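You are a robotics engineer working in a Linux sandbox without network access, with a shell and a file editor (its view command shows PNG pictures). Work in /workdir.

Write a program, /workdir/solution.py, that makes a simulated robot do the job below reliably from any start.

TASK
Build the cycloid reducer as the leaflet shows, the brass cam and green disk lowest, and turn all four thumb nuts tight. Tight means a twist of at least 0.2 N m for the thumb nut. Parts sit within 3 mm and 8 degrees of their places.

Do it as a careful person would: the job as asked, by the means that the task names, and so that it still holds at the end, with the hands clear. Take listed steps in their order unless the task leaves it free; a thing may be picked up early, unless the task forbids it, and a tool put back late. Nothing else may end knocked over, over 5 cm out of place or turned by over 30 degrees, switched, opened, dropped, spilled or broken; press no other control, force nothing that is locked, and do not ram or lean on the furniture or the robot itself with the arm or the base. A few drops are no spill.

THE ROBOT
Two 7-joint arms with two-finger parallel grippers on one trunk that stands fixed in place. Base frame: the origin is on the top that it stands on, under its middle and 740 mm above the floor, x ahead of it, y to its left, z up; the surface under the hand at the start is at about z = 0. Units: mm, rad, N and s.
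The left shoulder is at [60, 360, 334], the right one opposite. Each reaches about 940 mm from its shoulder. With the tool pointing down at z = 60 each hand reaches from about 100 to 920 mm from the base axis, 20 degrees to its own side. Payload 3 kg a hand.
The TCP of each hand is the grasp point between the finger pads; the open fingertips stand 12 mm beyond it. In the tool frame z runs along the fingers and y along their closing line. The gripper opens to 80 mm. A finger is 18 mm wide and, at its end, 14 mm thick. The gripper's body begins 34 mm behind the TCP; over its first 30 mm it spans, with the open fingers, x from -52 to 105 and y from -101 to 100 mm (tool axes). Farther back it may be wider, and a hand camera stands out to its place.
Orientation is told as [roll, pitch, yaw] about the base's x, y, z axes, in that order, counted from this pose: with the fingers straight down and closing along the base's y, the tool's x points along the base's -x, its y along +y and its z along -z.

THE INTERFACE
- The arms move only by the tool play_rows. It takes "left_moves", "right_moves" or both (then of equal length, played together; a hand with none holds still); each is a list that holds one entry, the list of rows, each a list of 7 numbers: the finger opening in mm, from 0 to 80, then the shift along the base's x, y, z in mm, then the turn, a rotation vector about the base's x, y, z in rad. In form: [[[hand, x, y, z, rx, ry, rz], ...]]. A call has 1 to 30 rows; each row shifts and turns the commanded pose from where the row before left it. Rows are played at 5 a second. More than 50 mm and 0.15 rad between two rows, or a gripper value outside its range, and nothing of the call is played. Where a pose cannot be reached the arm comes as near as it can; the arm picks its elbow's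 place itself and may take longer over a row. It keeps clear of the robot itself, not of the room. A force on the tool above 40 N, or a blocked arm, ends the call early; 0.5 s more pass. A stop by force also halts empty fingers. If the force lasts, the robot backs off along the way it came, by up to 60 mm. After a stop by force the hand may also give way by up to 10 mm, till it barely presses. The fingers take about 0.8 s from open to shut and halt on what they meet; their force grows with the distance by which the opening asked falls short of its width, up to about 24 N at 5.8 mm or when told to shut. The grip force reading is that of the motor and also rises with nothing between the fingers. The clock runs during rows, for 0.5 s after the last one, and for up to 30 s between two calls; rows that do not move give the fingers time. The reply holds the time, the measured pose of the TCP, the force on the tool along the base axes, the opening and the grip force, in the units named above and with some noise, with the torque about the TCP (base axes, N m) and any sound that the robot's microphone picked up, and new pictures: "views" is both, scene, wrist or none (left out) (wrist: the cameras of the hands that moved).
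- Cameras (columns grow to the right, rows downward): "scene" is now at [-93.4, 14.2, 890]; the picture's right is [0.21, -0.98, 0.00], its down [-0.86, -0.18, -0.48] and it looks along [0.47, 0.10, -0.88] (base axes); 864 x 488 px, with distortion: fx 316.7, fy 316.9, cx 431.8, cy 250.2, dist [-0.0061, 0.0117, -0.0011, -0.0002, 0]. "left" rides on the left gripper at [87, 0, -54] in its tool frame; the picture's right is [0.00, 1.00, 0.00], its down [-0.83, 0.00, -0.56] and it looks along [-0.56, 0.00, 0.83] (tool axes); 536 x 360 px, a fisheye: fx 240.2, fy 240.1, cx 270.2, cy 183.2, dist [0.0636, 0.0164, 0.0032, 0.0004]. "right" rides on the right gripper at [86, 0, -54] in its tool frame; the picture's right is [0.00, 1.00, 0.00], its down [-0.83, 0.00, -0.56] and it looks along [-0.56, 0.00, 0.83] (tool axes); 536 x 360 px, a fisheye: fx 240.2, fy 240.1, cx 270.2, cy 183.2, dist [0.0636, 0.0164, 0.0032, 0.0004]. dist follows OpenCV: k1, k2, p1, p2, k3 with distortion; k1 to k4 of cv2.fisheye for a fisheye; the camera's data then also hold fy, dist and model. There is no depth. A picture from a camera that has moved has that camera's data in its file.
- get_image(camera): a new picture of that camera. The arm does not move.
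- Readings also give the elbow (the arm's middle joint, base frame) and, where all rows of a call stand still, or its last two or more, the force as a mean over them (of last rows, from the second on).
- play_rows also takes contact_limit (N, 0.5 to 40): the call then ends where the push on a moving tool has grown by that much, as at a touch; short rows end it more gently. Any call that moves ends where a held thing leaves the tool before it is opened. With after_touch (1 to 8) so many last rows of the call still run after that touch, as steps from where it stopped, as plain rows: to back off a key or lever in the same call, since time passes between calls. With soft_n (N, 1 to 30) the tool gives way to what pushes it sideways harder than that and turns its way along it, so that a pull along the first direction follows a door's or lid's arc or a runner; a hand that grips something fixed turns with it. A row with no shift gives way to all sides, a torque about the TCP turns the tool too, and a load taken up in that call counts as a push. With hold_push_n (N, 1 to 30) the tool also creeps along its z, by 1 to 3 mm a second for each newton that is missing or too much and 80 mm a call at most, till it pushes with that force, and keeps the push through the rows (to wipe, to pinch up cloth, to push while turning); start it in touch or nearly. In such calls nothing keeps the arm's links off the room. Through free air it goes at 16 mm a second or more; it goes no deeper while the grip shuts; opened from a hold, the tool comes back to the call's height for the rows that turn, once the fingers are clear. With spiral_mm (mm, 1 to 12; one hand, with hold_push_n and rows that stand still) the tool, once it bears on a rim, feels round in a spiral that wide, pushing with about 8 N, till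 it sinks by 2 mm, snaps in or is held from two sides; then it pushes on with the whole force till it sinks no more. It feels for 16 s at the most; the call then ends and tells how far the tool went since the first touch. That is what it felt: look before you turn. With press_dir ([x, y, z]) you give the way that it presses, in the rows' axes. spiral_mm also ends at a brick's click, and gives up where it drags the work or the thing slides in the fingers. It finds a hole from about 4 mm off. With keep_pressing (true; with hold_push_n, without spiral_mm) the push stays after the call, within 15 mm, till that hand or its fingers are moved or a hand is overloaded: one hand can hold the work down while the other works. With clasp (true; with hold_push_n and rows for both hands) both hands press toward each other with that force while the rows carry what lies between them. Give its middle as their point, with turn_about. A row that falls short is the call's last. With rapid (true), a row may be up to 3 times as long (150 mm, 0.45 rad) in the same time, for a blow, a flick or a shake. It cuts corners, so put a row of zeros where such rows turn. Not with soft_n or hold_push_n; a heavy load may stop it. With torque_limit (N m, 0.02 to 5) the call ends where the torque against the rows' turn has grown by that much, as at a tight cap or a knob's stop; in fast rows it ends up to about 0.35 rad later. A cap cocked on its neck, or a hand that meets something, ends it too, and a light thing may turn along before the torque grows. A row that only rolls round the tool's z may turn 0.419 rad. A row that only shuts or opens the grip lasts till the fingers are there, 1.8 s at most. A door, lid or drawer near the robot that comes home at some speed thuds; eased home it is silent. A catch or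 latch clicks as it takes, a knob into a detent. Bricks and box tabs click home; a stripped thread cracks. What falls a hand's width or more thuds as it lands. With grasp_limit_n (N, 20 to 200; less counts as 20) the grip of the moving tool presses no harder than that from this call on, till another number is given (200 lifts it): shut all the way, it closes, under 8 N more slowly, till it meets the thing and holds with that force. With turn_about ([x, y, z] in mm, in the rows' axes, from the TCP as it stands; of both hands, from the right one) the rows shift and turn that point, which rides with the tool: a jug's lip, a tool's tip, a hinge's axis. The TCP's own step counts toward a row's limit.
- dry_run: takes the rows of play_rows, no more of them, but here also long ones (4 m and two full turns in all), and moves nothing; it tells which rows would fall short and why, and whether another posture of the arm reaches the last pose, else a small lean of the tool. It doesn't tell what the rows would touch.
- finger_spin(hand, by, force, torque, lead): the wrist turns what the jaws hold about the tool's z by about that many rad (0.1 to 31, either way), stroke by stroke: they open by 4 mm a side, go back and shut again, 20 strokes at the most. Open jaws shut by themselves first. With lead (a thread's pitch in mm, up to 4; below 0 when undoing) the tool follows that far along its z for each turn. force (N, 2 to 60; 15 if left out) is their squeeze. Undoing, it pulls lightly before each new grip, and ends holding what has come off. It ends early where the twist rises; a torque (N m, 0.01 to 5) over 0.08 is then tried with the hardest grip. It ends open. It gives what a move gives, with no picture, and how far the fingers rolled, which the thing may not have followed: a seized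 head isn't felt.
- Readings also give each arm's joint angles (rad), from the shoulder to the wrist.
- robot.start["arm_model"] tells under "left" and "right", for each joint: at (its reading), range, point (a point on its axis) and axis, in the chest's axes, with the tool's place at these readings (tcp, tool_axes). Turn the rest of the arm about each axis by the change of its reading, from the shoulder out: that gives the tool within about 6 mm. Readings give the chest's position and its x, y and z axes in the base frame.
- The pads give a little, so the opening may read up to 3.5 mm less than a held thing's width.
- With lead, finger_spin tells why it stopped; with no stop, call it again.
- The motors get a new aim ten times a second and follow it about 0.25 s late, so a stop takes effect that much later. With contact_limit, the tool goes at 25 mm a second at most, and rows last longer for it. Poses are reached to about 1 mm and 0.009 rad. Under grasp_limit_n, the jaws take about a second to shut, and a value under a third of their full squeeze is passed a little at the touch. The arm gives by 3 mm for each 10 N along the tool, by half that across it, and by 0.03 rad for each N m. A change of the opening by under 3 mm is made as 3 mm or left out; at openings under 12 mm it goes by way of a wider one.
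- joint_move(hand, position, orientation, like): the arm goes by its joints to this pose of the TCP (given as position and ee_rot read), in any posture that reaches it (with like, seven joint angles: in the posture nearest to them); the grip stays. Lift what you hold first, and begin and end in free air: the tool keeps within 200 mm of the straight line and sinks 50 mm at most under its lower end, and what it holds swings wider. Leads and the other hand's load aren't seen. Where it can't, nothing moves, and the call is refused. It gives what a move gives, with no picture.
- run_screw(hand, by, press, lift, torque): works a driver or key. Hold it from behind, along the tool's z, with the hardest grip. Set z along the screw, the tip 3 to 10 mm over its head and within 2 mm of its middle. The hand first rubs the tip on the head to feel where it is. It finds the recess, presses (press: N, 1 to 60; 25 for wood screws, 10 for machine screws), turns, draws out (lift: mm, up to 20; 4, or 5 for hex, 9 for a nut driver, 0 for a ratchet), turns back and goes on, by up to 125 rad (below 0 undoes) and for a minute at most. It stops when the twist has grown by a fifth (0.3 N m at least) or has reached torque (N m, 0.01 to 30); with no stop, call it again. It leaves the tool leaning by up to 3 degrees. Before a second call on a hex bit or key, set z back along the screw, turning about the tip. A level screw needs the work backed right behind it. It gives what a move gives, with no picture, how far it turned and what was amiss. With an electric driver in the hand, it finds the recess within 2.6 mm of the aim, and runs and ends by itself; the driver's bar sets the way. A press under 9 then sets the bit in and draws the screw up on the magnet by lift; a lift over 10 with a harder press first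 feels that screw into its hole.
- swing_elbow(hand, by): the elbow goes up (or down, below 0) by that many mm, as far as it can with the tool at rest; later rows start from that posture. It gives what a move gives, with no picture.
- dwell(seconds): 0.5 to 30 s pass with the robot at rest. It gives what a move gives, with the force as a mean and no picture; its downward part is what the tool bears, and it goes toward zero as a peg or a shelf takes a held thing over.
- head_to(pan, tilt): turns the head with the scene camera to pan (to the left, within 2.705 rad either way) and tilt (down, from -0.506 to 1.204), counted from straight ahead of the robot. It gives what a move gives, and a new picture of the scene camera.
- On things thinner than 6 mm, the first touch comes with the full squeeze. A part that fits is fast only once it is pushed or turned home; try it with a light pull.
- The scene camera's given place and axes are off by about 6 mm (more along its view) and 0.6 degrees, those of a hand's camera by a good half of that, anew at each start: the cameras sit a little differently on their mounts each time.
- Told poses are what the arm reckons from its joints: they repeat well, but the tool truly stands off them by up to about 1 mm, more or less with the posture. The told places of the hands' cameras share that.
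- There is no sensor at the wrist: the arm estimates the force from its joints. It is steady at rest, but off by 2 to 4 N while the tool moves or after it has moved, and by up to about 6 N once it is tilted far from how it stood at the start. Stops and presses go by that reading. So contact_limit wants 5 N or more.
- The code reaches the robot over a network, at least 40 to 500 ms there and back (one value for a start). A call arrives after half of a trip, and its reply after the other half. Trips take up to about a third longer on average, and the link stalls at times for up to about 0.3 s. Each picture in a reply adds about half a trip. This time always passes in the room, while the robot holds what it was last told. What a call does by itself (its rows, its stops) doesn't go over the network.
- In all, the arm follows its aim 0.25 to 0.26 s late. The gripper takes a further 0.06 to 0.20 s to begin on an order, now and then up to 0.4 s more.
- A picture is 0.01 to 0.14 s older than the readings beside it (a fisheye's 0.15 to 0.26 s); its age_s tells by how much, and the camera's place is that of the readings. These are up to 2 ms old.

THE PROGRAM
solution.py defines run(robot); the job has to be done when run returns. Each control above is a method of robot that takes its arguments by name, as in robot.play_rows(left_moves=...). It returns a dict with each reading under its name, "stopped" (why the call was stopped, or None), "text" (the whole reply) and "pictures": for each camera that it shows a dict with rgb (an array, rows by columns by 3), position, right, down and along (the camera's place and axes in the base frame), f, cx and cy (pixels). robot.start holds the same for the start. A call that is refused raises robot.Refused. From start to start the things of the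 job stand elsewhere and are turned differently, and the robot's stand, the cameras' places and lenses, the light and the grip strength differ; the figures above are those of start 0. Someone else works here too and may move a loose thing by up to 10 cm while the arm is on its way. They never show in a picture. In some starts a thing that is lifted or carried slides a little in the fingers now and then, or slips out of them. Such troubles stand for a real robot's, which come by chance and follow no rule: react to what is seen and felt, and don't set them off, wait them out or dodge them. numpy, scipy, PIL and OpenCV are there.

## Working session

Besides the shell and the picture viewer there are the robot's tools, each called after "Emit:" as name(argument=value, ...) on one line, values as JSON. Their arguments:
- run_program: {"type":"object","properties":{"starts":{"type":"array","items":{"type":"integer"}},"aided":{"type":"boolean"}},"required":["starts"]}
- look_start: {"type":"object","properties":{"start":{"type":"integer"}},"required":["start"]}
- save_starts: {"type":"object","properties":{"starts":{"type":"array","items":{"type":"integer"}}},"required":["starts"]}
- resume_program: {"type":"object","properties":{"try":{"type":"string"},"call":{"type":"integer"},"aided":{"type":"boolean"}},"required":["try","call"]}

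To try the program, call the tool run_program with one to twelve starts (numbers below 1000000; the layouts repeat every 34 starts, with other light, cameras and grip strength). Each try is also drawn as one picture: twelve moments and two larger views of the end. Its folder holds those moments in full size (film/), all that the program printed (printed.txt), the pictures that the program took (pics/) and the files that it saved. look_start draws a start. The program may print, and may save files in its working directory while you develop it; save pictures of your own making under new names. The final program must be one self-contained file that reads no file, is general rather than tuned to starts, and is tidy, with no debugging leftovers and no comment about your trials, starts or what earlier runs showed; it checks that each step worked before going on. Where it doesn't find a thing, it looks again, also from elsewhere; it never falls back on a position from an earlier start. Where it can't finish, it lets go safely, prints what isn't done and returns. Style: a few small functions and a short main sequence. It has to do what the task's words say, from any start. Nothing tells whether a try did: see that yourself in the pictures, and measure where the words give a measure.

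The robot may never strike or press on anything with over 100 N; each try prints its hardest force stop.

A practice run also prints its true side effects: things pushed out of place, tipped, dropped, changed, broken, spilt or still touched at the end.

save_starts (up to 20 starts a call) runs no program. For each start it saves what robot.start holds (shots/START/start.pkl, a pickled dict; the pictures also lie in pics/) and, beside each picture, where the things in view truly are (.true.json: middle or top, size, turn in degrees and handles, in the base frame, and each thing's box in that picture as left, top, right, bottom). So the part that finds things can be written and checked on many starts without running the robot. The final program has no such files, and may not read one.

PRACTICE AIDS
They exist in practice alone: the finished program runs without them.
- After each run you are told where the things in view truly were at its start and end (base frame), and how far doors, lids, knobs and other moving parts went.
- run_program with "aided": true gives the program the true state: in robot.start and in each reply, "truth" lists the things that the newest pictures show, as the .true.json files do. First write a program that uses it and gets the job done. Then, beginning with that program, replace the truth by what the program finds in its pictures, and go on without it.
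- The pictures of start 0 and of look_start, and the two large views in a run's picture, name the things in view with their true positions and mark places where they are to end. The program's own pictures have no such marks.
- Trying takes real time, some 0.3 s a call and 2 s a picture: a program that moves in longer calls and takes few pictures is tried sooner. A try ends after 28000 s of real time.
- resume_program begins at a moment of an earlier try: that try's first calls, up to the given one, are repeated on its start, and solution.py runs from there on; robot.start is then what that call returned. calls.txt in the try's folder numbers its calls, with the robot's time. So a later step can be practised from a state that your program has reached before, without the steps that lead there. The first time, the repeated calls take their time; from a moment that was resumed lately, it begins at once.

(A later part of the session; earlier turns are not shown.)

```bash
cd /workdir; cat dev/p1_model.py dev/p2_vision.py
```

```text
"""Builds the cycloid reducer of the leaflet with two arms. Lengths are in mm, poses are 4 x 4 matrices."""
from collections import Counter, namedtuple
from contextlib import suppress
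from copy import copy
from functools import cached_property, lru_cache, partial
from itertools import product

import cv2
import numpy as np
from numpy import cos, pi, sin
from numpy.linalg import inv, norm
from scipy.ndimage import label, maximum_filter
from scipy.optimize import least_squares
from scipy.spatial import cKDTree
from scipy.spatial.transform import Rotation


class Failed(Exception):
    """A step did not work out, but may at another go."""


class Stuck(Exception):
    """The job can't be finished."""


# ---------------------------------------------------------------- poses

def pose(x=0.0, y=0.0, z=0.0, yaw=0.0, pitch=0.0, roll=0.0):
    T = np.eye(4)
    T[:3, :3] = Rotation.from_euler("xyz", (roll, pitch, yaw)).as_matrix()
    T[:3, 3] = x, y, z
    return T


def motion(step):
    """The pose that shifts by step[:3] and turns by the rotation vector step[3:]."""
    T = np.eye(4)
    T[:3, :3] = Rotation.from_rotvec(step[3:]).as_matrix()
    T[:3, 3] = step[:3]
    return T


def step_of(T):
    return np.r_[T[:3, 3], Rotation.from_matrix(T[:3, :3]).as_rotvec()]


def step_between(A, B):
    """Shift and turn from pose A to pose B, along the robot's axes."""
    return np.r_[B[:3, 3] - A[:3, 3], Rotation.from_matrix(B[:3, :3] @ A[:3, :3].T).as_rotvec()]


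def apply(T, points):
    return points @ T[:3, :3].T + T[:3, 3]


def raised(T, height):
    return pose(z=height) @ T


def yaw_of(T):
    return np.arctan2(T[1, 0], T[0, 0])


def apart(A, B):
    """Distance of two poses as seen from above."""
    return norm(A[:2, 3] - B[:2, 3])


def unit(vector):
    return vector / norm(vector)


def wrap(angle, period=2 * pi):
    return (angle + period / 2) % period - period / 2


def grid(*axes):
    return np.stack(np.meshgrid(*axes, indexing="ij"), -1).reshape(-1, len(axes))


DOWN = np.diag([-1.0, 1.0, -1.0, 1.0])  # the tool's axes with the fingers straight down


# ---------------------------------------------------------------- shapes
# A plane figure is a function of (x, y): the distance to its outline, below zero inside.

def disc(radius, x0=0.0):
    return lambda x, y: np.hypot(x - x0, y) - radius


def slab(half_x, half_y, corner=0.0, x0=0.0):
    def figure(x, y):
        a, b = abs(x - x0) - half_x + corner, abs(y) - half_y + corner
        return np.hypot(np.maximum(a, 0), np.maximum(b, 0)) + np.minimum(np.maximum(a, b), 0) - corner
    return figure


def around(count, figure, phase=0.0):
    """The figure repeated count times round the origin."""
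    def repeated(x, y):
        radius, angle = np.hypot(x, y), wrap(np.arctan2(y, x) - phase, 2 * pi / count)
        return figure(radius * cos(angle), radius * sin(angle))
    return repeated


def lobes(mean, *heights, count, phase=0.0):
    def figure(x, y):
        angle = count * (np.arctan2(y, x) - phase)
        return np.hypot(x, y) - mean - sum(h * cos((k + 1) * angle) for k, h in enumerate(heights))
    return figure


def union(*figures):
    return lambda x, y: np.minimum.reduce([f(x, y) for f in figures])


def cut(figure, *holes):
    return lambda x, y: np.maximum(figure(x, y), -union(*holes)(x, y))


def keyed(radius, flat, x0=0.0, side=1):
    """A circle with a flat on its +x (side 1) or -x (side -1) side."""
    return lambda x, y: np.maximum(np.hypot(x - x0, y) - radius, side * (x - x0) - flat)


@lru_cache(None)
def outline(figure, radius):
    """Points about 1 mm apart on the figure's outline, their normals and the index of each one's successor."""
    line = np.arange(-radius - 1, radius + 1, 0.25)
    inside = (figure(line[None], line[:, None]) < 0).astype(np.uint8)
    loops = [line[c[::4, 0]] for c in cv2.findContours(inside, cv2.RETR_LIST, cv2.CHAIN_APPROX_NONE)[0]]
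    starts = np.cumsum([0] + [len(loop) for loop in loops])
    successor = np.concatenate([np.roll(np.arange(a, b), -1) for a, b in zip(starts, starts[1:])])
    xy = np.vstack(loops)
    for _ in range(3):
        value = figure(*xy.T)
        slope = np.stack([figure(*(xy + d).T) - figure(*(xy - d).T) for d in np.eye(2) * 0.01], 1) / 0.02
        xy = xy - slope * (value / np.maximum((slope ** 2).sum(1), 0.25))[:, None]
    return xy, slope / np.maximum(norm(slope, axis=1, keepdims=True), 1e-6), successor


Layer = namedtuple("Layer", "figure bottom top upper_chamfer lower_chamfer", defaults=(0, 0))


class Shape:
    """A stack of layers that looks the same after a turn by `period` (0: after any turn)."""

    def __init__(self, radius, period, *layers, face=0):
        self.radius, self.period, self.layers = radius, period, [Layer(*layer) for layer in layers]
        self.height, self.face, self.turn = max(layer.top for layer in self.layers), self.layers[face], np.eye(4)

    def hides(self, points, eye):
        """Which of the points cannot be seen from the eye through this shape."""
        distance = norm(eye - points, axis=1)
        rays = (eye - points) / distance[:, None]
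        rise = np.where(abs(rays[:, 2]) < 1e-6, 1e-6, rays[:, 2])
        hidden = np.zeros(len(points), bool)
        for figure, z0, z1, upper, lower in self.layers:
            a, b = np.sort([np.clip((z - points[:, 2]) / rise, 0, distance) for z in (z0 + 0.1, z1 - 0.1)], 0)
            along = a[:, None] + np.minimum(b - a, 100 + z1 - z0)[:, None] * np.linspace(0, 1, 12)
            x, y, z = (points[:, k, None] + along * rays[:, k, None] for k in range(3))
            inset = np.maximum(np.maximum(upper - z1 + z, lower - z + z0), 0)
            hidden |= (a != b) & ((figure(x, y) + inset).min(1) < -0.15)
        return hidden

    def edges(self, eye):
        """Points and tangents of the edges that face the eye."""
        points, tangents = [], []
        for figure, z0, z1, upper, lower in self.layers:
            xy, normal, successor = outline(figure, self.radius)
            wall, over, under = ((eye[:2] - xy) * normal).sum(1), eye[2] - z1, z0 - eye[2]
            tall = wall * (z1 - z0) > 1.2e-2 * (((eye[:2] - xy) ** 2).sum(1) + over ** 2)
            rings = [(upper, z1, (wall < 0) | tall | (upper > 0) if over > 0 else wall + over * (upper > 0) > 0),
                     (lower, z0, (under > 0) | (wall + under * (lower > 0) > 0))]
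            rings += [(0, z1 - upper, (wall + over > 0) & ((wall < 0) | tall))] * bool(upper)
            rings += [(0, z0 + lower, wall > 0)] * bool(lower)
            for inset, z, seen in rings:
                points.append(np.c_[xy - inset * normal, 0 * wall + z][seen])
                tangents.append(np.c_[-normal[:, 1], normal[:, 0], 0 * wall][seen])
            for corner in xy[(wall > 0) != (wall[successor] > 0)]:
                points.append(grid(corner[:1], corner[1:], np.arange(z0 + 2, z1 - 1.5)))
                tangents.append(np.tile([0.0, 0.0, 1.0], (len(points[-1]), 1)))
        return np.vstack(points), np.vstack(tangents)

    @cached_property
    def surface(self):
        """Points a few mm apart on the walls and top faces."""
        points = []
        for figure, z0, z1, _, _ in self.layers:
            rim = outline(figure, self.radius)[0][::2 + self.radius // 50]
            face = grid(*[np.arange(-self.radius, self.radius, 7.0)] * 2)
            face = face[figure(*face.T) < 0]
            points += [np.c_[rim, np.full(len(rim), z)] for z in np.linspace(z1, z0, 2 + int(z1 - z0) // 12)]
            points.append(np.c_[face, np.full(len(face), z1)])
        return np.vstack(points)

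    @cached_property
    def core(self):
        """Points just inside the outline of the face, at half its height."""
        rim, normal, _ = outline(self.face.figure, self.radius)
        return np.c_[rim - 2 * normal, np.full(len(rim), (self.face.bottom + self.face.top) / 2)]

    def turns(self, step):
        """Angles about a step apart that cover all the ways in which the shape can look."""
        return np.linspace(-self.period / 2, self.period / 2, int(self.period / step) + 1, endpoint=False)

    def equivalents(self, T):
        """The poses in which the shape looks as it does at T."""
        count = round(2 * pi / self.period) if self.period else 32
        return [T @ pose(yaw=2 * pi * k / count) for k in range(count)]


class Tipped(Shape):
    """A shape that is tipped over into the pose `turn`; its layers tell roughly how it looks from above."""

    def __init__(self, shape, turn, radius, period, *layers):
        super().__init__(radius, period, *layers)
        self.shape, self.turn, self.surface = shape, turn, apply(turn, shape.surface)
        self.height = self.surface[:, 2].max()

    def hides(self, points, eye):
        return self.shape.hides(apply(inv(self.turn), points), apply(inv(self.turn), eye))

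    def edges(self, eye):
        points, tangents = self.shape.edges(apply(inv(self.turn), eye))
        return apply(self.turn, points), tangents @ self.turn[:3, :3].T


PLATE_TOP, RING_RADIUS, POST_RADIUS, THROW, LAYER = 78.0, 56.0, 80.6, 3.0, 9.0
LOBE = 2 * pi / 7


def cam_shape(flat_side):
    """A cam; its x axis points from the bore to its middle."""
    return Shape(15, 2 * pi, (cut(disc(14.7), keyed(5.25, 3.5, -THROW, flat_side)), 0, LAYER))


def disk_shape(lobe_phase):
    """A lobed disk; its x axis points at one of the seven holes."""
    rim = lobes(46.3, 2.9, -0.2, count=7, phase=lobe_phase)
    return Shape(50, LOBE, (cut(rim, disc(15.2), around(7, disc(9.3, 29))), 0, LAYER))


def rack_pegs(x, y):
    return np.hypot(abs(abs(x) - 49.6) - 24.8, abs(y) - 25.8) - 3


BASE = Shape(100, pi / 2,
             (slab(69.3, 69.3, 12), 70, PLATE_TOP),
             (around(8, disc(3.9, RING_RADIUS)), PLATE_TOP, 100.5, 1.5),
             (around(4, disc(6.4, POST_RADIUS), pi / 4), PLATE_TOP, 102.3),
             (around(4, disc(2.85, POST_RADIUS), pi / 4), 102.3, 123.5))
SHAFT = Shape(6, 2 * pi, (lambda x, y: keyed(4.95, 3.1)(y, x), PLATE_TOP, 94.5, 1.1))  # its flat faces +y
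ROLLER = Shape(9, 0, (cut(disc(9), disc(4.25)), 0, 22, 1.05, 1.05))

SHAPES = {
    "roller": ROLLER,
    "lying roller": Tipped(ROLLER, pose(-11, 0, 9, pitch=pi / 2), 14, pi, (slab(11, 9.5), 0, 12)),
    "brass cam": cam_shape(-1),
    "green disk": disk_shape(LOBE / 2),
    "steel cam": cam_shape(1),
    "yellow disk": disk_shape(0),
    "flange": Shape(37, LOBE, (around(7, disc(5.95, 29)), 0, 16.5, 0, 1.5), (disc(36.9), 16.5, 22, 0.7),
                    (disc(19.9), 22, 49.5, 2), face=1),
    "bearing": Shape(26, 0, (cut(disc(25.7), disc(20.35)), 0, 12, 1.35)),
    "cover": Shape(90, pi / 2, (cut(union(disc(35.65), around(4, slab(64.25, 8.8, 8.8)),
                                          around(4, slab(88.8, 8.8, 8.8), pi / 4)),
                                    disc(26.5), around(4, disc(3.5, POST_RADIUS), pi / 4)), 0, 7.7)),
    "nut": Shape(13, pi / 5, (cut(lobes(12.35, 0.45, count=10), disc(3.3)), 0, 12)),
    "rack": Shape(112, pi, (slab(98.7, 49.5), 0, 6), (rack_pegs, 6, 14)),
    "leaflet": Tipped(Shape(212, pi, (slab(148.5, 210), -1, 0)), pose(pitch=-pi / 3) @ pose(148.5), 212, 0.8,
                      (slab(4, 210, 0, 4), 0, 6), (slab(150, 210, 0, 150), 0, 257)),
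    "base": Shape(100, pi, (slab(62, 84), 0, 8), (slab(52, 55), 8, 70), *BASE.layers, *SHAFT.layers),
    "mast": Shape(95, 0, (disc(48), 0, 46), (disc(33), 46, 85), (slab(81, 25, 5, -9), 85, 102), (disc(21, -3), 102, 400)),
    "arm": Shape(160, 0, (slab(95, 98, 20, -60), 0, 20), (disc(72), 0, 55), (disc(62), 55, 400)),
    "leeway": Shape(84, 0, (cut(disc(82), disc(62)), 0, 400)),  # the robot lets no hand come nearer to an arm's foot
}

# Hue (degrees), saturation and brightness (the table's is 110), each from and to.
WHITE, GREY = (0, 360, 0, 0.28, 80, 999), (0, 360, 0, 0.35, 0, 999)
YELLOW, TABLE = (31, 62, 0.22, 1, 55, 999), (8, 33, 0.25, 0.62, 30, 999)
PAINTS = {
    "roller": WHITE, "lying roller": WHITE, "leaflet": WHITE, "brass cam": YELLOW, "yellow disk": YELLOW,
    "steel cam": (0, 360, 0, 0.22, 55, 999), "green disk": (110, 170, 0.25, 1, 30, 999),
    "flange": (195, 240, 0.4, 1, 20, 999), "bearing": (0, 360, 0, 0.3, 0, 999), "cover": (-15, 12, 0.45, 1, 60, 999),
    "nut": (0, 360, 0, 0.28, 0, 85), "rack": (0, 360, 0, 0.2, 80, 999),
}


class Thing:
    """Something of a known kind at a pose."""

    def __init__(self, kind, T):
        self.kind, self.pose, self.shape, self.part = kind, T, SHAPES[kind], kind.replace("lying ", "")

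    @property
    def points(self):
        return apply(self.pose, self.shape.surface)

    @property
    def middle(self):
        return self.pose[:3, 3] + self.pose[:3, 2] * self.shape.height / 2

    @property
    def flat(self):
        return self.pose[2, 2] > 0.9995

    def floor(self, T):
        """The height of the highest face of this thing that lies below the pose T."""
        x, y, z = apply(inv(self.pose), T[:3, 3])
        return max([0] + [self.pose[2, 3] + top for figure, _, top, _, _ in self.shape.layers if top < z and figure(x, y) < 0])

    def clashes(self, other):
        """Tells whether the other thing would reach into this one."""
        x, y, z = apply(inv(self.pose) @ other.pose, other.shape.core).T
        return any(((figure(x, y) < -1) & (bottom < z) & (z < top)).any() for figure, bottom, top, _, _ in self.shape.layers)


def hand_boxes(width, shut_to=80):
    """The hand as boxes (lower corner, upper corner) in the tool frame; the first six are the fingers."""
    w, v = width / 2, min(width, shut_to) / 2
    return np.array([[(-9, v, -6), (9, w + 14, 12)], [(-9, -w - 14, -6), (9, -v, 12)],
                     [(-11, v + 5, -14), (11, w + 20, -6)], [(-11, -w - 20, -14), (11, -v - 5, -6)],
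                     [(-11, v + 5, -35), (11, w + 26, -14)], [(-11, -w - 26, -35), (11, -v - 5, -14)],
                     [(-21, -103, -135), (21, 103, -34)], [(-53, -17, -82), (-21, 17, -44)],
                     [(72, -16, -84), (112, 16, -47)], [(21, -8, -100), (72, 8, -68)],
                     [(-44, -32, -300), (44, 32, -90)]], float)


# ---------------------------------------------------------------- fitting shapes to pictures

FREE = 3, 3, 3, 0.1, 0.1, 0.1  # how far a guess may be off for a thing that does not lie flat


def camera_pose(picture):
    T = np.eye(4)
    T[:3] = np.column_stack([picture[key] for key in ("right", "down", "along", "position")])
    return T


def slope_products(tones):
    """The products xx, xy and yy of the image's slopes, summed over the colours."""
    dx, dy = (cv2.Sobel(tones, cv2.CV_32F, *d, scale=0.125) for d in ((1, 0), (0, 1)))
    return cv2.merge([cv2.transform(a * b, np.ones((1, 3))) for a, b in ((dx, dx), (dx, dy), (dy, dy))])


def painted(rgb, paint):
    """Where the colours lie within the paint's range."""
    hue, saturation, brightness = cv2.split(cv2.cvtColor(np.maximum(rgb, 0), cv2.COLOR_RGB2HSV))
    return (((hue - paint[0]) % 360 <= paint[1] - paint[0]) & (paint[2] <= saturation) & (saturation <= paint[3])
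            & (paint[4] <= brightness) & (brightness <= paint[5]))


class View:
    """A picture and its camera; for a hand camera also the hand, its pose and its opening."""

    def __init__(self, picture, hand=None):
        self.picture, self.hand, self.told = picture, hand, camera_pose(picture)
        rgb = np.array(picture["rgb"], np.float32)
        rgb *= np.clip(110 / np.median(np.r_[rgb[painted(rgb, TABLE), 0], 110]), 0.6, 1.6)
        self.tones = np.sqrt(rgb + 8)
        if hand:
            self.tool, self.width = self.told @ inv(hand.told_mount), hand.width

    @property
    def pose(self):
        return self.tool @ self.hand.mount if self.hand else self.told

    def in_hand(self):
        """This view with the tool frame in place of the robot's."""
        view = copy(self)
        view.tool = np.eye(4)
        return view

    def project(self, points):
        p, k = self.picture, self.picture["dist"]
        x, y, z = np.moveaxis(apply(inv(self.pose), points), -1, 0)
        off_axis = np.hypot(x, y) + 1e-9
        if p["model"] == "fisheye":
            angle = np.arctan2(off_axis, z)
            scale = angle * np.polyval([*k[::-1], 1], angle ** 2) / off_axis
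        else:
            z = np.maximum(z, 1.0)
            scale = np.polyval([k[1], k[0], 1], (off_axis / z) ** 2) / z
        return np.stack([p["f"] * x * scale + p["cx"], p["fy"] * y * scale + p["cy"]], -1)

    def shows(self, points, things=()):
        """Which points lie in the picture, hidden neither by the hand nor by the things."""
        uv, (rows, columns) = self.project(points), self.tones.shape[:2]
        seen = ((uv > 4) & (uv < (columns - 5, rows - 5))).all(1)
        if self.hand:
            seen &= norm(uv - (self.picture["cx"], self.picture["cy"]), axis=1) < 0.52 * columns
            eye = self.hand.mount[:3, 3]
            rays = apply(inv(self.tool), points) - eye + 1e-9
            for low, high in hand_boxes(self.width)[:7]:
                a, b = (low - 0.7 - eye) / rays, (high + 0.7 - eye) / rays
                enter = np.minimum(a, b).max(1)
                seen &= ~((enter < np.maximum(a, b).min(1)) & (enter > 0) & (enter < 1))
        for thing in things:
            near = seen & (self.off_sight(points, thing) < np.hypot(thing.shape.radius, thing.shape.height / 2))
            if near.any():
                seen[near] = ~self.hidden(points[near], thing.shape, thing.pose)
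        return seen

    def off_sight(self, points, thing):
        """How far the middle of the thing lies from the lines of sight through the points."""
        rays = points - self.pose[:3, 3]
        return norm(np.cross(rays, thing.middle - self.pose[:3, 3]), axis=-1) / norm(rays, axis=-1)

    def share(self, thing, others):
        """The share of the thing that lies open to this view."""
        return self.shows(thing.points[::1 + len(thing.shape.surface) // 60], others).mean()

    def hidden(self, points, shape, T):
        return shape.hides(apply(inv(T), points), apply(inv(T), self.pose[:3, 3]))

    def edges(self, shape, T, others=()):
        """The shape's visible edge points and tangents, in its own frame."""
        points, tangents = shape.edges(apply(inv(T), self.pose[:3, 3]))
        seen = self.shows(apply(T, points), others) & ~self.hidden(apply(T, points), shape, T)
        return points[seen], tangents[seen]

    def normals(self, points, tangents, T):
        uv = self.project(apply(T, points))
        along = self.project(apply(T, points + 0.05 * tangents)) - uv
        return uv, along[:, ::-1] * (1, -1) / (norm(along, axis=1, keepdims=True) + 1e-9)


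def sample(image, uv):
    uv = np.asarray(uv, np.float32)
    return cv2.remap(image, uv[..., 0], uv[..., 1], cv2.INTER_LINEAR)


def nearest_edges(view, uv, normal, reach):
    """For each point the offset (pixels) along its normal to the likeliest edge, and that edge's contrast."""
    offsets = np.arange(-reach - 1.5, reach + 1.6, 0.5)
    lines = uv[:, None] + offsets[:, None] * normal[:, None]
    along = (normal[:, ::-1] * (1, -1))[:, None]
    profile = sum(sample(view.tones, lines + k * along) for k in (-1, 0, 1)) / 3
    contrast = norm(profile[:, 2:] - profile[:, :-2], axis=-1)
    before, here, after = contrast[:, :-2], contrast[:, 1:-1], contrast[:, 2:]
    merit = (here > before) * (here >= after) * np.sqrt(here) * np.exp(-0.5 * (offsets[2:-2] / reach) ** 2)
    best = np.arange(len(uv)), merit.argmax(1)
    a, b, c = before[best], here[best], after[best]
    return offsets[2:-2][best[1]] + 0.25 * (a - c) / np.minimum(a - 2 * b + c, -1e-6), b * (merit[best] > 0)


def edge_terms(view, points, tangents, T, reach):
    """Normal equations for the step of T that lays the edges on the picture's, and which edges match already."""
    if len(points) == 0:
        return np.zeros((6, 6)), np.zeros(6), np.zeros(0, bool)
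    uv, normal = view.normals(points, tangents, T)
    offset, contrast = nearest_edges(view, uv, normal, reach)
    slope = np.stack([((view.project(apply(T, points + d)) - uv) * normal).sum(1) for d in np.eye(3) * 0.01], 1) / 0.01
    jacobian = np.c_[slope, np.cross(points, slope)]
    weight = np.clip(contrast - 0.2, 0, 1) / (1 + (offset / (0.4 * reach)) ** 2) ** 2
    return jacobian.T @ (jacobian * weight[:, None]), jacobian.T @ (weight * offset), \
        (abs(offset) < 0.9) & (contrast > 0.3)


def fit(shape, guess, views, spread, others=(), reaches=(4, 3, 2, 1.5, 1.5)):
    """The pose near guess (within spread: three shifts, three turns) that fits the views, and the matching share."""
    T, stiffness = guess, 1 / np.square(spread)
    for reach in reaches:
        terms = [edge_terms(view, *view.edges(shape, T, others), T, reach) for view in views]
        pull = sum(t[1] for t in terms) - stiffness * step_of(inv(guess) @ T)
        T = T @ motion(np.linalg.solve(sum(t[0] for t in terms) + np.diag(stiffness), pull))
    matches = np.concatenate([t[2] for t in terms])
    return T, matches.sum() / max(len(matches), 25)


@lru_cache(3)
def blurred_slopes(view, blur):
    return cv2.GaussianBlur(slope_products(view.tones), (0, 0), blur)


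def edge_support(view, points, tangents, poses, blur):
    """For each of the poses, how strongly the picture shows edges where these would lie (0 to 1)."""
    if len(points) == 0:
        return np.zeros(len(poses))
    if len(poses) > 500:
        return np.concatenate([edge_support(view, points, tangents, poses[k:k + 500], blur) for k in range(0, len(poses), 500)])
    thin = 1 + len(points) // 400
    points, tangents, poses = points[::thin], tangents[::thin], np.asarray(poses)
    uv, ahead = (view.project(p @ poses[:, :3, :3].transpose(0, 2, 1) + poses[:, None, :3, 3])
                 for p in (points, points + 0.05 * tangents))
    tx, ty = np.moveaxis(ahead - uv, -1, 0)
    xx, xy, yy = np.moveaxis(sample(blurred_slopes(view, blur), uv), -1, 0)
    across = (xx * ty * ty - 2 * xy * tx * ty + yy * tx * tx) / (tx * tx + ty * ty + 1e-12)
    return ((2 * across - xx - yy) / (xx + yy + 0.15)).mean(1)


def best_pose(shape, poses, views, others=(), blur=1.0):
    """Of poses that lie close together, the one whose edges the views support most."""
    middle = poses[len(poses) // 2]
    support = sum(edge_support(view, *view.edges(shape, middle, others), poses, blur) for view in views)
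    return poses[int(np.argmax(support))]


def best_of(shape, poses, views, others=()):
    """Of poses in which different edges show, the one whose edges the views support most."""
    def support(T, view):
        points, tangents = view.edges(shape, T, others)
        return edge_support(view, points, tangents, [T], 0.8)[0] * len(points)
    return max(poses, key=lambda T: sum(support(T, view) for view in views))


def any_pose(shape, middle, tilts, views, others):
    """The pose near a point, and tilted about as much as one of the tilts, that fits the views best; and its match."""
    random, centre = np.random.default_rng(0), pose(z=shape.height / 2)

    def shifted(T, span, blur):
        poses, support = np.tile(T, (216, 1, 1)), 0
        poses[:, :3, 3] += grid(*[np.linspace(-span, span, 6)] * 3)
        for view in views:
            points, tangents = view.edges(shape, T @ inv(centre), others)
            thin = 1 + len(points) // 100
            support += edge_support(view, points[::thin], tangents[::thin], poses @ inv(centre), blur) * np.sqrt(len(points))
        return support.max(), poses[support.argmax()]

    poses = [pose(*middle, random.uniform(-pi, pi), random.choice(tilts)) @ pose(yaw=random.uniform(-pi, pi)) for _ in range(80)]
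    for span, blur, turn in ((10, 3, 0.15), (5, 2, 0.15), (2.5, 1.5, 0.07)):
        poses = [T @ motion(random.normal(0, (0, 0, 0, turn, turn, turn * 30 / shape.radius))) for T in poses for _ in range(3)]
        poses = [T for _, T in sorted((shifted(T, span, blur) for T in poses), key=lambda found: -found[0])[:24]]
    return max((fit(shape, T @ inv(centre), views, FREE, others) for T in poses[:8]), key=lambda found: found[1])


def nearby(T, shift, shift_step, turn=0.0, turn_step=1.0):
    """Poses round T: shifted along its x and y, turned about its z."""
    shifts, turns = (np.linspace(-a, a, 2 * int(round(a / b)) + 1) for a, b in ((shift, shift_step), (turn, turn_step)))
    return [T @ pose(x, y, 0, yaw) for x, y, yaw in grid(shifts, shifts, turns)]


def pad_edges(width):
    """Points and tangents of the finger pads' clear edges, in the tool frame."""
    corners = np.array([(8.9, 0.5, 10.3), (8.9, 9.2, 10.3), (8.9, 9.4, -4.7), (8.9, 8.2, -4.9), (-8.9, 8.4, -4.7),
                        (-8.9, 0.3, -4.6)]) + (0, width / 2, 0)
    shares = np.linspace(0.15, 0.85, 12)[:, None]
    sides = [(corners[k] * (1, s, 1), corners[k + 1] * (1, s, 1)) for k in (0, 1, 3, 4) for s in (1, -1)]
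    return (np.vstack([a + shares * (b - a) for a, b in sides]),
            np.vstack([np.tile((b - a) / norm(b - a), (len(shares), 1)) for a, b in sides]))


# ---------------------------------------------------------------- finding things on the table

class Chart:
    """Pictures laid on level planes over the table, the nearest one counting most."""

    def __init__(self, views, things, cell):
        self.views, self.things, self.cell, self.planes = views, things, cell, {}
        eyes = np.array([view.pose[:2, 3] for view in views])
        corners = np.clip([eyes.min(0) - 500, eyes.max(0) + 500], (-90, -1000), (850, 1000)).T
        self.xs, self.ys = (a + cell * np.arange((b - a) / cell // 5 * 5) for a, b in corners)

    def plane(self, z):
        """The colours at this height, and the edges there as cosine and sine of their doubled direction."""
        if z not in self.planes:
            xs, ys, size = self.xs[2::5], self.ys[2::5], (len(self.ys), len(self.xs))
            points, total = grid(xs, ys, [z]), np.full((*size[::-1], 6), 1e-9, np.float32)
            for view in self.views:
                distance = norm(points - view.pose[:3, 3], axis=1)
                weight = (distance < 2.1 * view.pose[2, 3]) * (300 / np.maximum(distance, 250)) ** 4
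                weight[weight > 0] *= view.shows(points[weight > 0], self.things)
                weight = cv2.GaussianBlur(np.float32(weight).reshape(len(xs), -1), (3, 3), 0.5) ** 2 / (weight.max() + 1e-9)
                tones = sample(view.tones, cv2.resize(np.float32(view.project(points)).reshape(len(xs), -1, 2), size))
                yy, xy, xx = cv2.split(cv2.GaussianBlur(slope_products(tones), (0, 0), 0.8))
                layers = cv2.merge([tones, (xx - yy) / (xx + yy + 0.08), 2 * xy / (xx + yy + 0.08), np.ones_like(xx)])
                total += cv2.resize(weight, size)[..., None] * layers
            self.planes[z] = np.float16(total[..., :5] / total[..., 5:])
        return np.float32(self.planes[z][..., :3]) ** 2 - 8, *np.float32(np.moveaxis(self.planes[z][..., 3:], 2, 0))

    def likely(self, shape, paint, floor=0, lenience=0):
        """Scores and poses at which the outline and the paint of the shape's face show, the likeliest first."""
        (colours, cosines, sines), figure = self.plane(round((floor + shape.face.top) / 3) * 3), shape.face.figure
        inside, half = np.float32(painted(colours, paint)), int(shape.radius / self.cell) + 2
        offsets, score, yaws = self.cell * grid(*[np.arange(-half, half + 1)] * 2), 0 * inside, 0 * inside
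        for yaw in shape.turns(3 / shape.radius):
            turn = pose(yaw=yaw)[:2, :2]
            xy, normal = (part @ turn.T for part in outline(figure, shape.radius)[:2])
            kernels = np.zeros((3, 2 * half + 1, 2 * half + 1), np.float32)
            np.add.at(kernels[:2], (slice(None), *(np.round(xy / self.cell).astype(int) + half).T),
                      np.array([normal[:, 0] ** 2 - normal[:, 1] ** 2, 2 * normal.prod(1)]) / len(xy))
            kernels[2].flat = unit(figure(*(offsets @ turn).T) < -1) ** 2
            a, b, share = (cv2.filter2D(image, -1, kernel, borderType=cv2.BORDER_CONSTANT)
                           for image, kernel in zip((cosines, sines, inside), kernels))
            yaws[(a + b + lenience) * share > score] = yaw
            score = np.maximum(score, (a + b + lenience) * share)
        peaks = sorted(np.argwhere((score == maximum_filter(score, 9)) & (score > 0.2)), key=lambda at: -score[tuple(at)])
        return [(score[i, j], pose(self.xs[i], self.ys[j], 0, yaws[i, j])) for i, j in peaks]

    def table_edges(self):
        """The x of the table's far edge and the y of its right edge."""
        patches = label(cv2.blur(np.float32(painted(self.plane(6)[0], TABLE)), (7, 7)) > 0.8)[0]
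        i, j = np.nonzero(patches == 1 + np.bincount(patches.ravel())[1:].argmax())
        return self.xs[i.max()] + 3 * self.cell, self.ys[j.min()] - 3 * self.cell


def best_views(views, thing, others, count=3):
    """The nearest views that show most of the thing."""
    merit = [view.share(thing, others) / norm(view.pose[:3, 3] - thing.pose[:3, 3]) for view in views]
    return [views[k] for k in np.argsort(merit)[::-1][:count] if merit[k] >= 0.5 * max(merit)]
```

```bash
cd /workdir; cat dev/p3_hand.py dev/p4_plan.py
```

```text
# ---------------------------------------------------------------- moving

def rows_along(poses, width, pace):
    """Rows that lead through the poses, each at most pace mm long."""
    rows = []
    for A, B in zip(poses, poses[1:]):
        step = step_between(A, B)
        count = int(max(1, np.ceil(norm(step[:3]) / pace), np.ceil(norm(step[3:]) / 0.14)))
        rows += [[float(width), *(step / count).tolist()]] * count
    return rows


class Hand:
    """One arm with its gripper and camera. `goal` is its commanded pose, `load` what it holds, in the tool frame."""

    def __init__(self, robot, side):
        self.robot, self.side, self.reading, self.aim = robot, side, robot.start, 80.0
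        self.load, self.load_views = None, []
        self.model = robot.start["arm_model"][side]
        self.model_tool = pose(*np.add(self.model["tcp"], robot.start["chest position"]))
        self.model_tool[:3, :3] = np.transpose(self.model["tool_axes"])
        self.told_mount = inv(self.model_tool) @ camera_pose(robot.start["pictures"][side])
        self.mount, self.goal = self.told_mount.copy(), self.tool
        self.axis_points = np.add(self.model["point"], robot.start["chest position"])
        self.shoulder = self.axis_points[0, :2]
        self.easy_twist = -np.mean(self.model["range"][6]) * round(np.dot(self.model["axis"][6], self.model_tool[:3, 2]))
        self.home = pose(500, self.shoulder[1], 560) @ DOWN

    @property
    def tool(self):
        return pose(*self.read("position"), *self.read("ee_rot")[::-1]) @ DOWN

    @property
    def width(self):
        return self.read("gripper_width")

    def read(self, name):
        return self.reading[f"{self.side}_{name}"]

    def play(self, rows, **options):
        """Plays the rows; tells why they were stopped, if they were."""
        for first in range(0, len(rows), 30):
            self.reading = self.robot.play_rows(**{f"{self.side}_moves": [rows[first:first + 30]]}, **options)
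            stopped = self.reading["stopped"]
            if self.load and (self.width < 5 or "left the tool" in (stopped or "")):
                self.goal, self.load = self.tool, None
                raise Failed("the part slipped out of the fingers")
            if stopped:
                return stopped
        return None

    def rest(self, count):
        return [[float(self.aim), 0, 0, 0, 0, 0, 0]] * count

    def move(self, *poses, pace=40.0):
        """Moves through the poses in free air."""
        stopped = self.play(rows_along([self.goal, *poses], self.aim, pace) + self.rest(1))
        error = step_between(poses[-1], self.tool)
        if stopped or norm(error[:3]) > 5 or norm(error[3:]) > 0.05:
            self.goal = self.tool
            raise Failed(f"the {self.side} hand did not get to its place")
        self.goal = poses[-1]

    def feel_to(self, goal, pace, force):
        """Moves straight to the goal, or until it touches something; tells whether it got there."""
        line = unit(step_between(self.goal, goal)[:3])
        stopped = self.play(rows_along([self.goal, goal], self.aim, pace) + self.rest(1), contact_limit=force)
        error = step_between(goal, self.tool)[:3]
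        if "row's line" in (stopped or ""):
            self.goal = pose(*line * (line @ error)) @ goal
        else:
            self.goal = self.tool if stopped or norm(error) > 5 else goal
        return norm(error) < 2.5

    def press_in(self, force):
        """Pushes down and feels round for the hole."""
        self.play(self.rest(2), hold_push_n=force, spiral_mm=2, press_dir=[0, 0, -1])
        self.goal = self.tool

    def grip(self, width):
        self.aim = width
        self.play(self.rest(4))

    def spin(self, angle, torque):
        """Screws on what is between the fingers; tells whether the twist rose to the torque."""
        self.reading = self.robot.finger_spin(hand=self.side, by=angle, force=15, torque=torque, lead=NUT_PITCH)
        self.goal, self.aim = self.tool, self.width
        return "torque" in (self.reading["stopped"] or "")

    def look(self):
        self.play(self.rest(2), views="wrist")
        return View(self.reading["pictures"][self.side], self)

    def reaches(self, poses):
        """Asks the robot whether the arm could follow these poses."""
        poses = [self.goal, *poses[::-1][::1 + len(poses) // 28][::-1]]
        rows = [[float(self.aim), *step_between(A, B).tolist()] for A, B in zip(poses, poses[1:])]
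        return "fall short" not in self.robot.dry_run(**{f"{self.side}_moves": [rows]})["text"]

    def tool_at(self, joints):
        T = np.eye(4)
        for angle, point, axis in zip(joints - self.model["at"], self.axis_points, self.model["axis"]):
            T = T @ motion(np.r_[point, np.multiply(angle, axis)]) @ pose(*-point)
        return T @ self.model_tool

    def shift_joints(self, tool, like):
        """Goes by the joints to the tool pose, in the posture nearest to `like`; tells whether that went well."""
        turns = Rotation.from_matrix((tool @ DOWN)[:3, :3]).as_euler("xyz")
        with suppress(self.robot.Refused):
            self.reading = self.robot.joint_move(hand=self.side, position=tool[:3, 3].tolist(), orientation=turns.tolist(),
                                                 like=like.tolist())
            self.goal = self.tool
            return not self.reading["stopped"]
        return False

    def easier(self, joints, tool, limit):
        """The joints, within the limit of the given ones, that reach the tool pose with elbow and wrist least askew."""
        low, high = np.clip([joints - limit, joints + limit], *np.transpose(self.model["range"]))
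        return least_squares(lambda q: np.r_[step_between(self.tool_at(q), tool) * (0.1, 0.1, 0.1, 30, 30, 30), q[2], q[4] / 2],
                             np.clip(joints, low, high), bounds=(low, high)).x

    def straighten(self):
        """Brings an elbow that has wandered sideways back over the line from shoulder to wrist, little by little."""
        tool, before = self.tool, np.inf
        for least in (0.25, 0.1, 0.1, 0.1, 0.1, 0.1):
            joints = np.array(self.read("joint angles"))
            better = self.easier(joints, tool, 0.45)
            if min(abs(better - joints).max(), abs(joints - before).max()) < least or not self.shift_joints(tool, better):
                return
            before = joints

    def unwind(self):
        """Goes up as far as it can and then home by the joints, whatever the posture."""
        self.play(rows_along([self.goal, raised(self.goal, max(0, 400 - self.goal[2, 3]))], self.aim, 30), contact_limit=15)
        self.goal = self.tool
        if self.goal[2, 3] > 200:
            self.shift_joints(self.home, self.easier(np.array(self.model["at"]), self.home, 3))


def calibrate(hand, views, base):
    """Finds how the camera truly sits on the hand from its pads and views of the base; gives the base's pose."""
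    shifts = [pose(*shift) for shift in grid(*[np.linspace(-10, 10, 17)] * 3)]
    support = sum(edge_support(v, *pad_edges(v.width), v.tool @ shifts, 1.5) for v in views[:2])
    hand.mount = inv(shifts[int(np.argmax(support))]) @ hand.mount
    sightings = []
    for view in views:
        base = best_pose(BASE, nearby(base, 12, 2, 0.09, 0.03), [view], blur=2)
        found, match = fit(BASE, base, [view], (5, 5, 5, 0.03, 0.03, 0.05), reaches=(7, 6, 5, 4, 3, 2, 1.5, 1.5))
        if match > 0.6:
            sightings.append((view.tool, inv(view.pose) @ found))
    if len(sightings) < 2:
        raise Failed("the base is not seen clearly")
    for reach in (5, 3, 2, 2):
        terms = [edge_terms(v, *pad_edges(v.width), v.tool, reach) for v in views]
        stiffness = np.mean([t[0] for t in terms], 0) + 0.01 * np.eye(6)
        by_pads = np.linalg.solve(stiffness, np.mean([t[1] for t in terms], 0))

        def errors(x):
            mount, placed = inv(motion(x[:6])) @ hand.mount, base @ pose(*x[6:])
            steps = [step_of(inv(placed) @ tool @ mount @ seen) for tool, seen in sightings]
            return np.r_[np.ravel(steps / np.array([0.4, 0.4, 0.4, 0.0015, 0.0015, 0.001])),
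                         np.linalg.cholesky(stiffness).T @ (x[:6] - by_pads)]

        x = least_squares(errors, np.zeros(10), loss="soft_l1", x_scale="jac").x
        hand.mount, base = inv(motion(x[:6])) @ hand.mount, base @ pose(*x[6:])
    return base


# ---------------------------------------------------------------- keeping clear

def polar(hand, tool):
    """A tool pose as radius, bearing and height about the arm's foot, the wrist's twist and the lean."""
    x, y = tool[:2, 3] - hand.shoulder
    bearing = np.arctan2(y, x)
    R = np.array([[cos(bearing), sin(bearing), 0], [-sin(bearing), cos(bearing), 0], [0, 0, 1]]) @ (tool @ DOWN)[:3, :3]
    twist = np.arctan2(R[1, 0] - R[0, 1], R[0, 0] + R[1, 1]) - hand.easy_twist
    lean = np.array([-R[1, 2], R[0, 2]]) / np.sinc(np.arccos(min(R[2, 2], 1)) / pi)
    return np.array([np.hypot(x, y), bearing, tool[2, 3], wrap(twist), *lean])


def from_polar(hand, radius, bearing, z, twist, lean_x=0.0, lean_y=0.0):
    return (pose(*hand.shoulder, yaw=bearing) @ motion(np.array([radius, 0, z, lean_x, lean_y, 0]))
            @ pose(yaw=twist + hand.easy_twist) @ DOWN)


def arm_line(hand, tool):
    """Points along the arm from the top of the hand to the elbow, and how far the wrist is from the shoulder."""
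    shoulder, top = np.array([*hand.shoulder, 334]), tool[:3, 3] - 207 * tool[:3, 2]
    inward = (shoulder - top) * (1, 1, 0)
    wrist = top + 88 * unit(inward - (inward @ tool[:3, 2]) * tool[:3, 2])
    stretch, ahead = norm(wrist - shoulder), unit(wrist - shoulder)
    along = np.clip((327 ** 2 - 393 ** 2 + stretch ** 2) / (2 * stretch), -327, 327)
    elbow = shoulder + along * ahead + np.sqrt(327 ** 2 - along ** 2) * unit((0, 0, 1) - ahead[2] * ahead)
    return np.vstack([top, np.linspace(wrist, elbow, 6)]), stretch


def above(hand, tool, height, back=0):
    """The pose so much higher and back along the tool; also farther out where the elbow would else fold too far."""
    tool, outward = raised(tool, height) @ pose(z=-back), pose(*2 * unit(tool[:2, 3] - hand.shoulder))
    while arm_line(hand, tool)[1] < 250:
        tool = outward @ tool
    return tool


def viewpoint(hand, target, distance, twist, lean):
    """The tool pose from which the hand's camera looks at the target point."""
    turned = from_polar(hand, 0, np.arctan2(*(target[:2] - hand.shoulder)[::-1]), 0, twist, 0, lean)
    return pose(*(target - apply(turned @ hand.mount, np.array([0, 0, distance])))) @ turned


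def extent(boxes, tool):
    """The least and the greatest coordinates of each of the boxes that ride on the tool."""
    reach = boxes[:, :, None] * tool[:3, :3]
    return reach.min(1).sum(-1) + tool[:3, 3], reach.max(1).sum(-1) + tool[:3, 3]


NEAR, FAR = 25, 90  # how far back along the tool the hand stops to look on its way to a part


class Room:
    """What the arms keep clear of: things, the table, and the walls beyond it (at an x) and to its right (at a y)."""

    def __init__(self, things, walls):
        self.points, self.walls = np.vstack([thing.points for thing in things]), walls
        self.tall = cKDTree(self.points[self.points[:, 2] > 60])

    def clearance(self, hand, tool, boxes):
        """The least distance (up to 20) of the arm and of the boxes in the tool frame from anything."""
        (low, high), arm = extent(boxes, tool), arm_line(hand, tool)[0]
        if low[:, 2].min() < 0.5:
            return low[:, 2].min()
        least = min(20, low[6:, 2].min(), arm[:, 2].min() - 65, self.tall.query(arm, distance_upper_bound=80)[0].min() - 55,
                    self.walls[0] - max(high[:, 0].max(), arm[:, 0].max() + 70),
                    min(low[:, 1].min(), arm[:, 1].min() - 70) - self.walls[1])
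        local = (self.points - tool[:3, 3]) @ tool[:3, :3]
        local = local[((local > boxes[:, 0].min(0) - 20) & (local < boxes[:, 1].max(0) + 20)).all(1)][:, None]
        beyond = np.maximum(boxes[:, 0] - local, local - boxes[:, 1])
        return (norm(np.maximum(beyond, 0), axis=2) + np.minimum(beyond.max(2), 0)).min(initial=least)

    def strain(self, hand, tool, boxes, rise=0):
        """How awkward it is to come in along the tool and then down by `rise` to the pose; infinite if impossible."""
        stretches = [arm_line(hand, raised(tool, height))[1] for height in (0, rise)]
        twist, sideways = abs(polar(hand, tool)[3:5])
        if min(stretches) < 243 or max(stretches) > 705 or twist > 2.6:
            return np.inf
        room = self.clearance(hand, tool, boxes)
        for back in (0, NEAR, 55, FAR) if rise else ():
            room = room if room < 1 else min(room, self.clearance(hand, above(hand, tool, rise, back), boxes))
        if room < 1:
            return np.inf
        sight = np.linspace(apply(above(hand, tool, rise, NEAR), hand.mount[:3, 3]), tool[:3, 3], 40)[:28]
        blind = self.tall.query(sight, distance_upper_bound=9)[0].min() < 5
        cramp = max(0, 7 - room) + 3 / room + max(0, 300 - min(stretches), max(stretches) - 620) / 20
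        return cramp + twist / 2 + 10 * max(0, twist - 2.3) + 3 * sideways + 5 * blind

    def is_free(self, hand, tool):
        """Tells whether the hand and its load have plenty of room at this pose."""
        boxes = hand_boxes(max(hand.aim, hand.width), 0)
        if hand.load:
            boxes = np.vstack([boxes, [(hand.load.points.min(0), hand.load.points.max(0))]])
        return self.clearance(hand, tool, boxes) > 14

    def route(self, hand, goal):
        """Poses that lead round the arm's foot to the goal, higher up or farther ahead where something is in the way."""
        ways_out = [[T] + [above(hand, T, 0, back) for back in range(15, 121, 15)] for T in (hand.goal, goal)]
        doors = [next((T for T in way if self.is_free(hand, T)), way[0]) for way in ways_out]
        ends = np.array([polar(hand, T) for T in doors])
        count = int(np.max(abs(ends[1] - ends[0]) / (45, 45 / ends[:, 0].max(), 45, 0.13, 0.13, 0.13))) + 2
        for bulge in (0, 60, 120, 200):
            way = [pose(bulge * sin(pi * k / (count - 1))) @ from_polar(hand, *place)
                   for k, place in enumerate(np.linspace(*ends, count))]
            lifts = [next((lift for lift in range(0, 300, 15) if self.is_free(hand, above(hand, T, lift))), None) for T in way]
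            if None not in lifts[1:-1]:
                lifts = maximum_filter([lift or 0 for lift in lifts], 3)
                way = [doors[0], *(above(hand, T, lift) for T, lift in zip(way, lifts)), doors[1], goal]
                return [B for A, B in zip([hand.goal] + way, way) if norm(step_between(A, B)) > 1e-3] or [goal]
        return None


# ---------------------------------------------------------------- grips and seats

# Where the jaws close (in the part's frame), how they may lean, how far down the part they reach, its width there,
# their opening, and how far off their middle they begin, so that one of them drags the part out of a corner.
Grip = namedtuple("Grip", "sites pitches depth width opening drag", defaults=(0,))
KEYED = ("brass cam", "steel cam", "flange")  # round to grip, but not to seat
LEANS, MORE_LEANS = (0, 0.25, -0.25, 0.5, 0.7, 0.9), np.arange(-0.48, 1.0, 0.12)
STEEP_LEANS = -0.6, -0.72, -0.84, 1.1, 1.25, 1.4, 1.6  # for a part that has fallen on its side


def dragging(sites, depth, width):
    return [Grip(sites, MORE_LEANS, depth, width, 80, side * (36 - width / 2)) for side in (1, -1)]


def round_grips(kind, depth, width):
    sites = [pose(yaw=yaw) for yaw in np.arange(0, SHAPES[kind].period or 0.1, 0.2)]
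    cramped = [pose(yaw=yaw) @ pose(shift) for yaw in (0, 0.1) for shift in (0, 3, -3, 5.5, -5.5)]
    return [Grip(sites, LEANS, depth, width, width + 13), Grip(cramped, MORE_LEANS, depth, width, width + 8),
            *dragging(cramped[:3] + cramped[5:8], depth, width), Grip(cramped, STEEP_LEANS, min(depth, 14), width, width + 13)]


def wall_grips(lobe):
    """One finger in a disk's bore, the other on a lobe of its rim."""
    sites = [pose(yaw=lobe) @ pose(30.6, yaw=yaw) for yaw in (pi / 2, -pi / 2)]
    return [Grip(sites, (0,), 4, 36, 46), Grip(sites, (0.4, -0.4, 0.55, 0.7, 0.85), 7, 36.3, 46)]


# The first grip of a kind is for seating it; the others get it out of cramped places.
GRIPS = {
    "roller": round_grips("roller", 14, 18),
    "lying roller": [Grip([pose(3)], (0.87, 0.8), 16.5, 18, 31),  # leans enough to stand it up
                     Grip([pose(3)], (0, 0.3, -0.3, 0.6), 16.5, 18, 31),
                     Grip([pose(x) for x in (0, 4, -4)], MORE_LEANS, 13.5, 18, 28),
                     Grip([pose(yaw=pi / 2)], MORE_LEANS, 14, 22, 32),
                     *dragging([pose(x) for x in (0, 4, -4)], 13.5, 18), *dragging([pose(yaw=pi / 2)], 14, 22)],
    "brass cam": round_grips("brass cam", 6.5, 30), "steel cam": round_grips("steel cam", 6.5, 30),
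    "green disk": wall_grips(LOBE / 2), "yellow disk": wall_grips(0),
    "flange": [*round_grips("flange", 18, 40),  # the last one is by its rim, for when its pins point up
               Grip([pose(0, 0, 49.5, yaw, pi) for yaw in np.arange(0, LOBE, 0.2)], LEANS, 25, 74, 80)],
    "bearing": round_grips("bearing", 9, 52),
    "cover": [Grip([pose(51), pose(51, yaw=pi)], (0, 0.25, -0.25, 0.5), 6.5, 17, 26)],
    "nut": round_grips("nut", 9.5, 26),
}


def hold(kind, site, pitch, depth):
    """The part's pose in the tool frame when the hand takes it at the site, leaning by pitch about its closing line."""
    turned = pose(pitch=pitch) @ DOWN
    pad = apply(turned, grid(np.linspace(-9, 9, 19), [0], np.linspace(-5, 12, 18)))
    lowest = pad[:, 2].min()
    middle = pad[pad[:, 2] < lowest + depth, 0].mean()
    return inv(site @ pose(-middle, 0, SHAPES[kind].height - depth - lowest) @ turned)


# Places in the base's frame; the height above them at which a part is free, the opening that lets it go, and the
# height at which that is done, where the fingers have no room lower down.
Seat = namedtuple("Seat", "places free opening drop", defaults=(0,))
DISK_TURN = pi / 14  # the disks mesh with the rollers at this turn while the brass cam points along -y
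NUT_START, NUT_DOWN, NUT_PITCH = 116.5, 110.0, 1.0
TIGHT = 0.2  # N m
SEATS = {
    "roller": Seat([pose(yaw=k * pi / 4) @ pose(RING_RADIUS, 0, PLATE_TOP) for k in range(8)], 25, 25, 2),
    "brass cam": Seat([pose(0, -THROW, PLATE_TOP, -pi / 2)], 20, 40),
    "green disk": Seat([pose(0, -THROW, PLATE_TOP, DISK_TURN)], 25, 42, 14),
    "steel cam": Seat([pose(0, THROW, PLATE_TOP + LAYER, pi / 2)], 14, 38),
    "yellow disk": Seat([pose(0, THROW, PLATE_TOP + LAYER, DISK_TURN)], 16, 42, 6),
    "flange": Seat([pose(0, 0, 80, DISK_TURN)], 24, 52),
    "bearing": Seat([pose(0, 0, 102)], 31, 62),
    "cover": Seat([pose(0, 0, 102.5)], 29, 26),
    "nut": Seat([pose(yaw=(k + 0.5) * pi / 2) @ pose(POST_RADIUS, 0, NUT_START) for k in range(4)], 11, 38),
}
ORDER = [part for part, seat in SEATS.items() for _ in seat.places]
```

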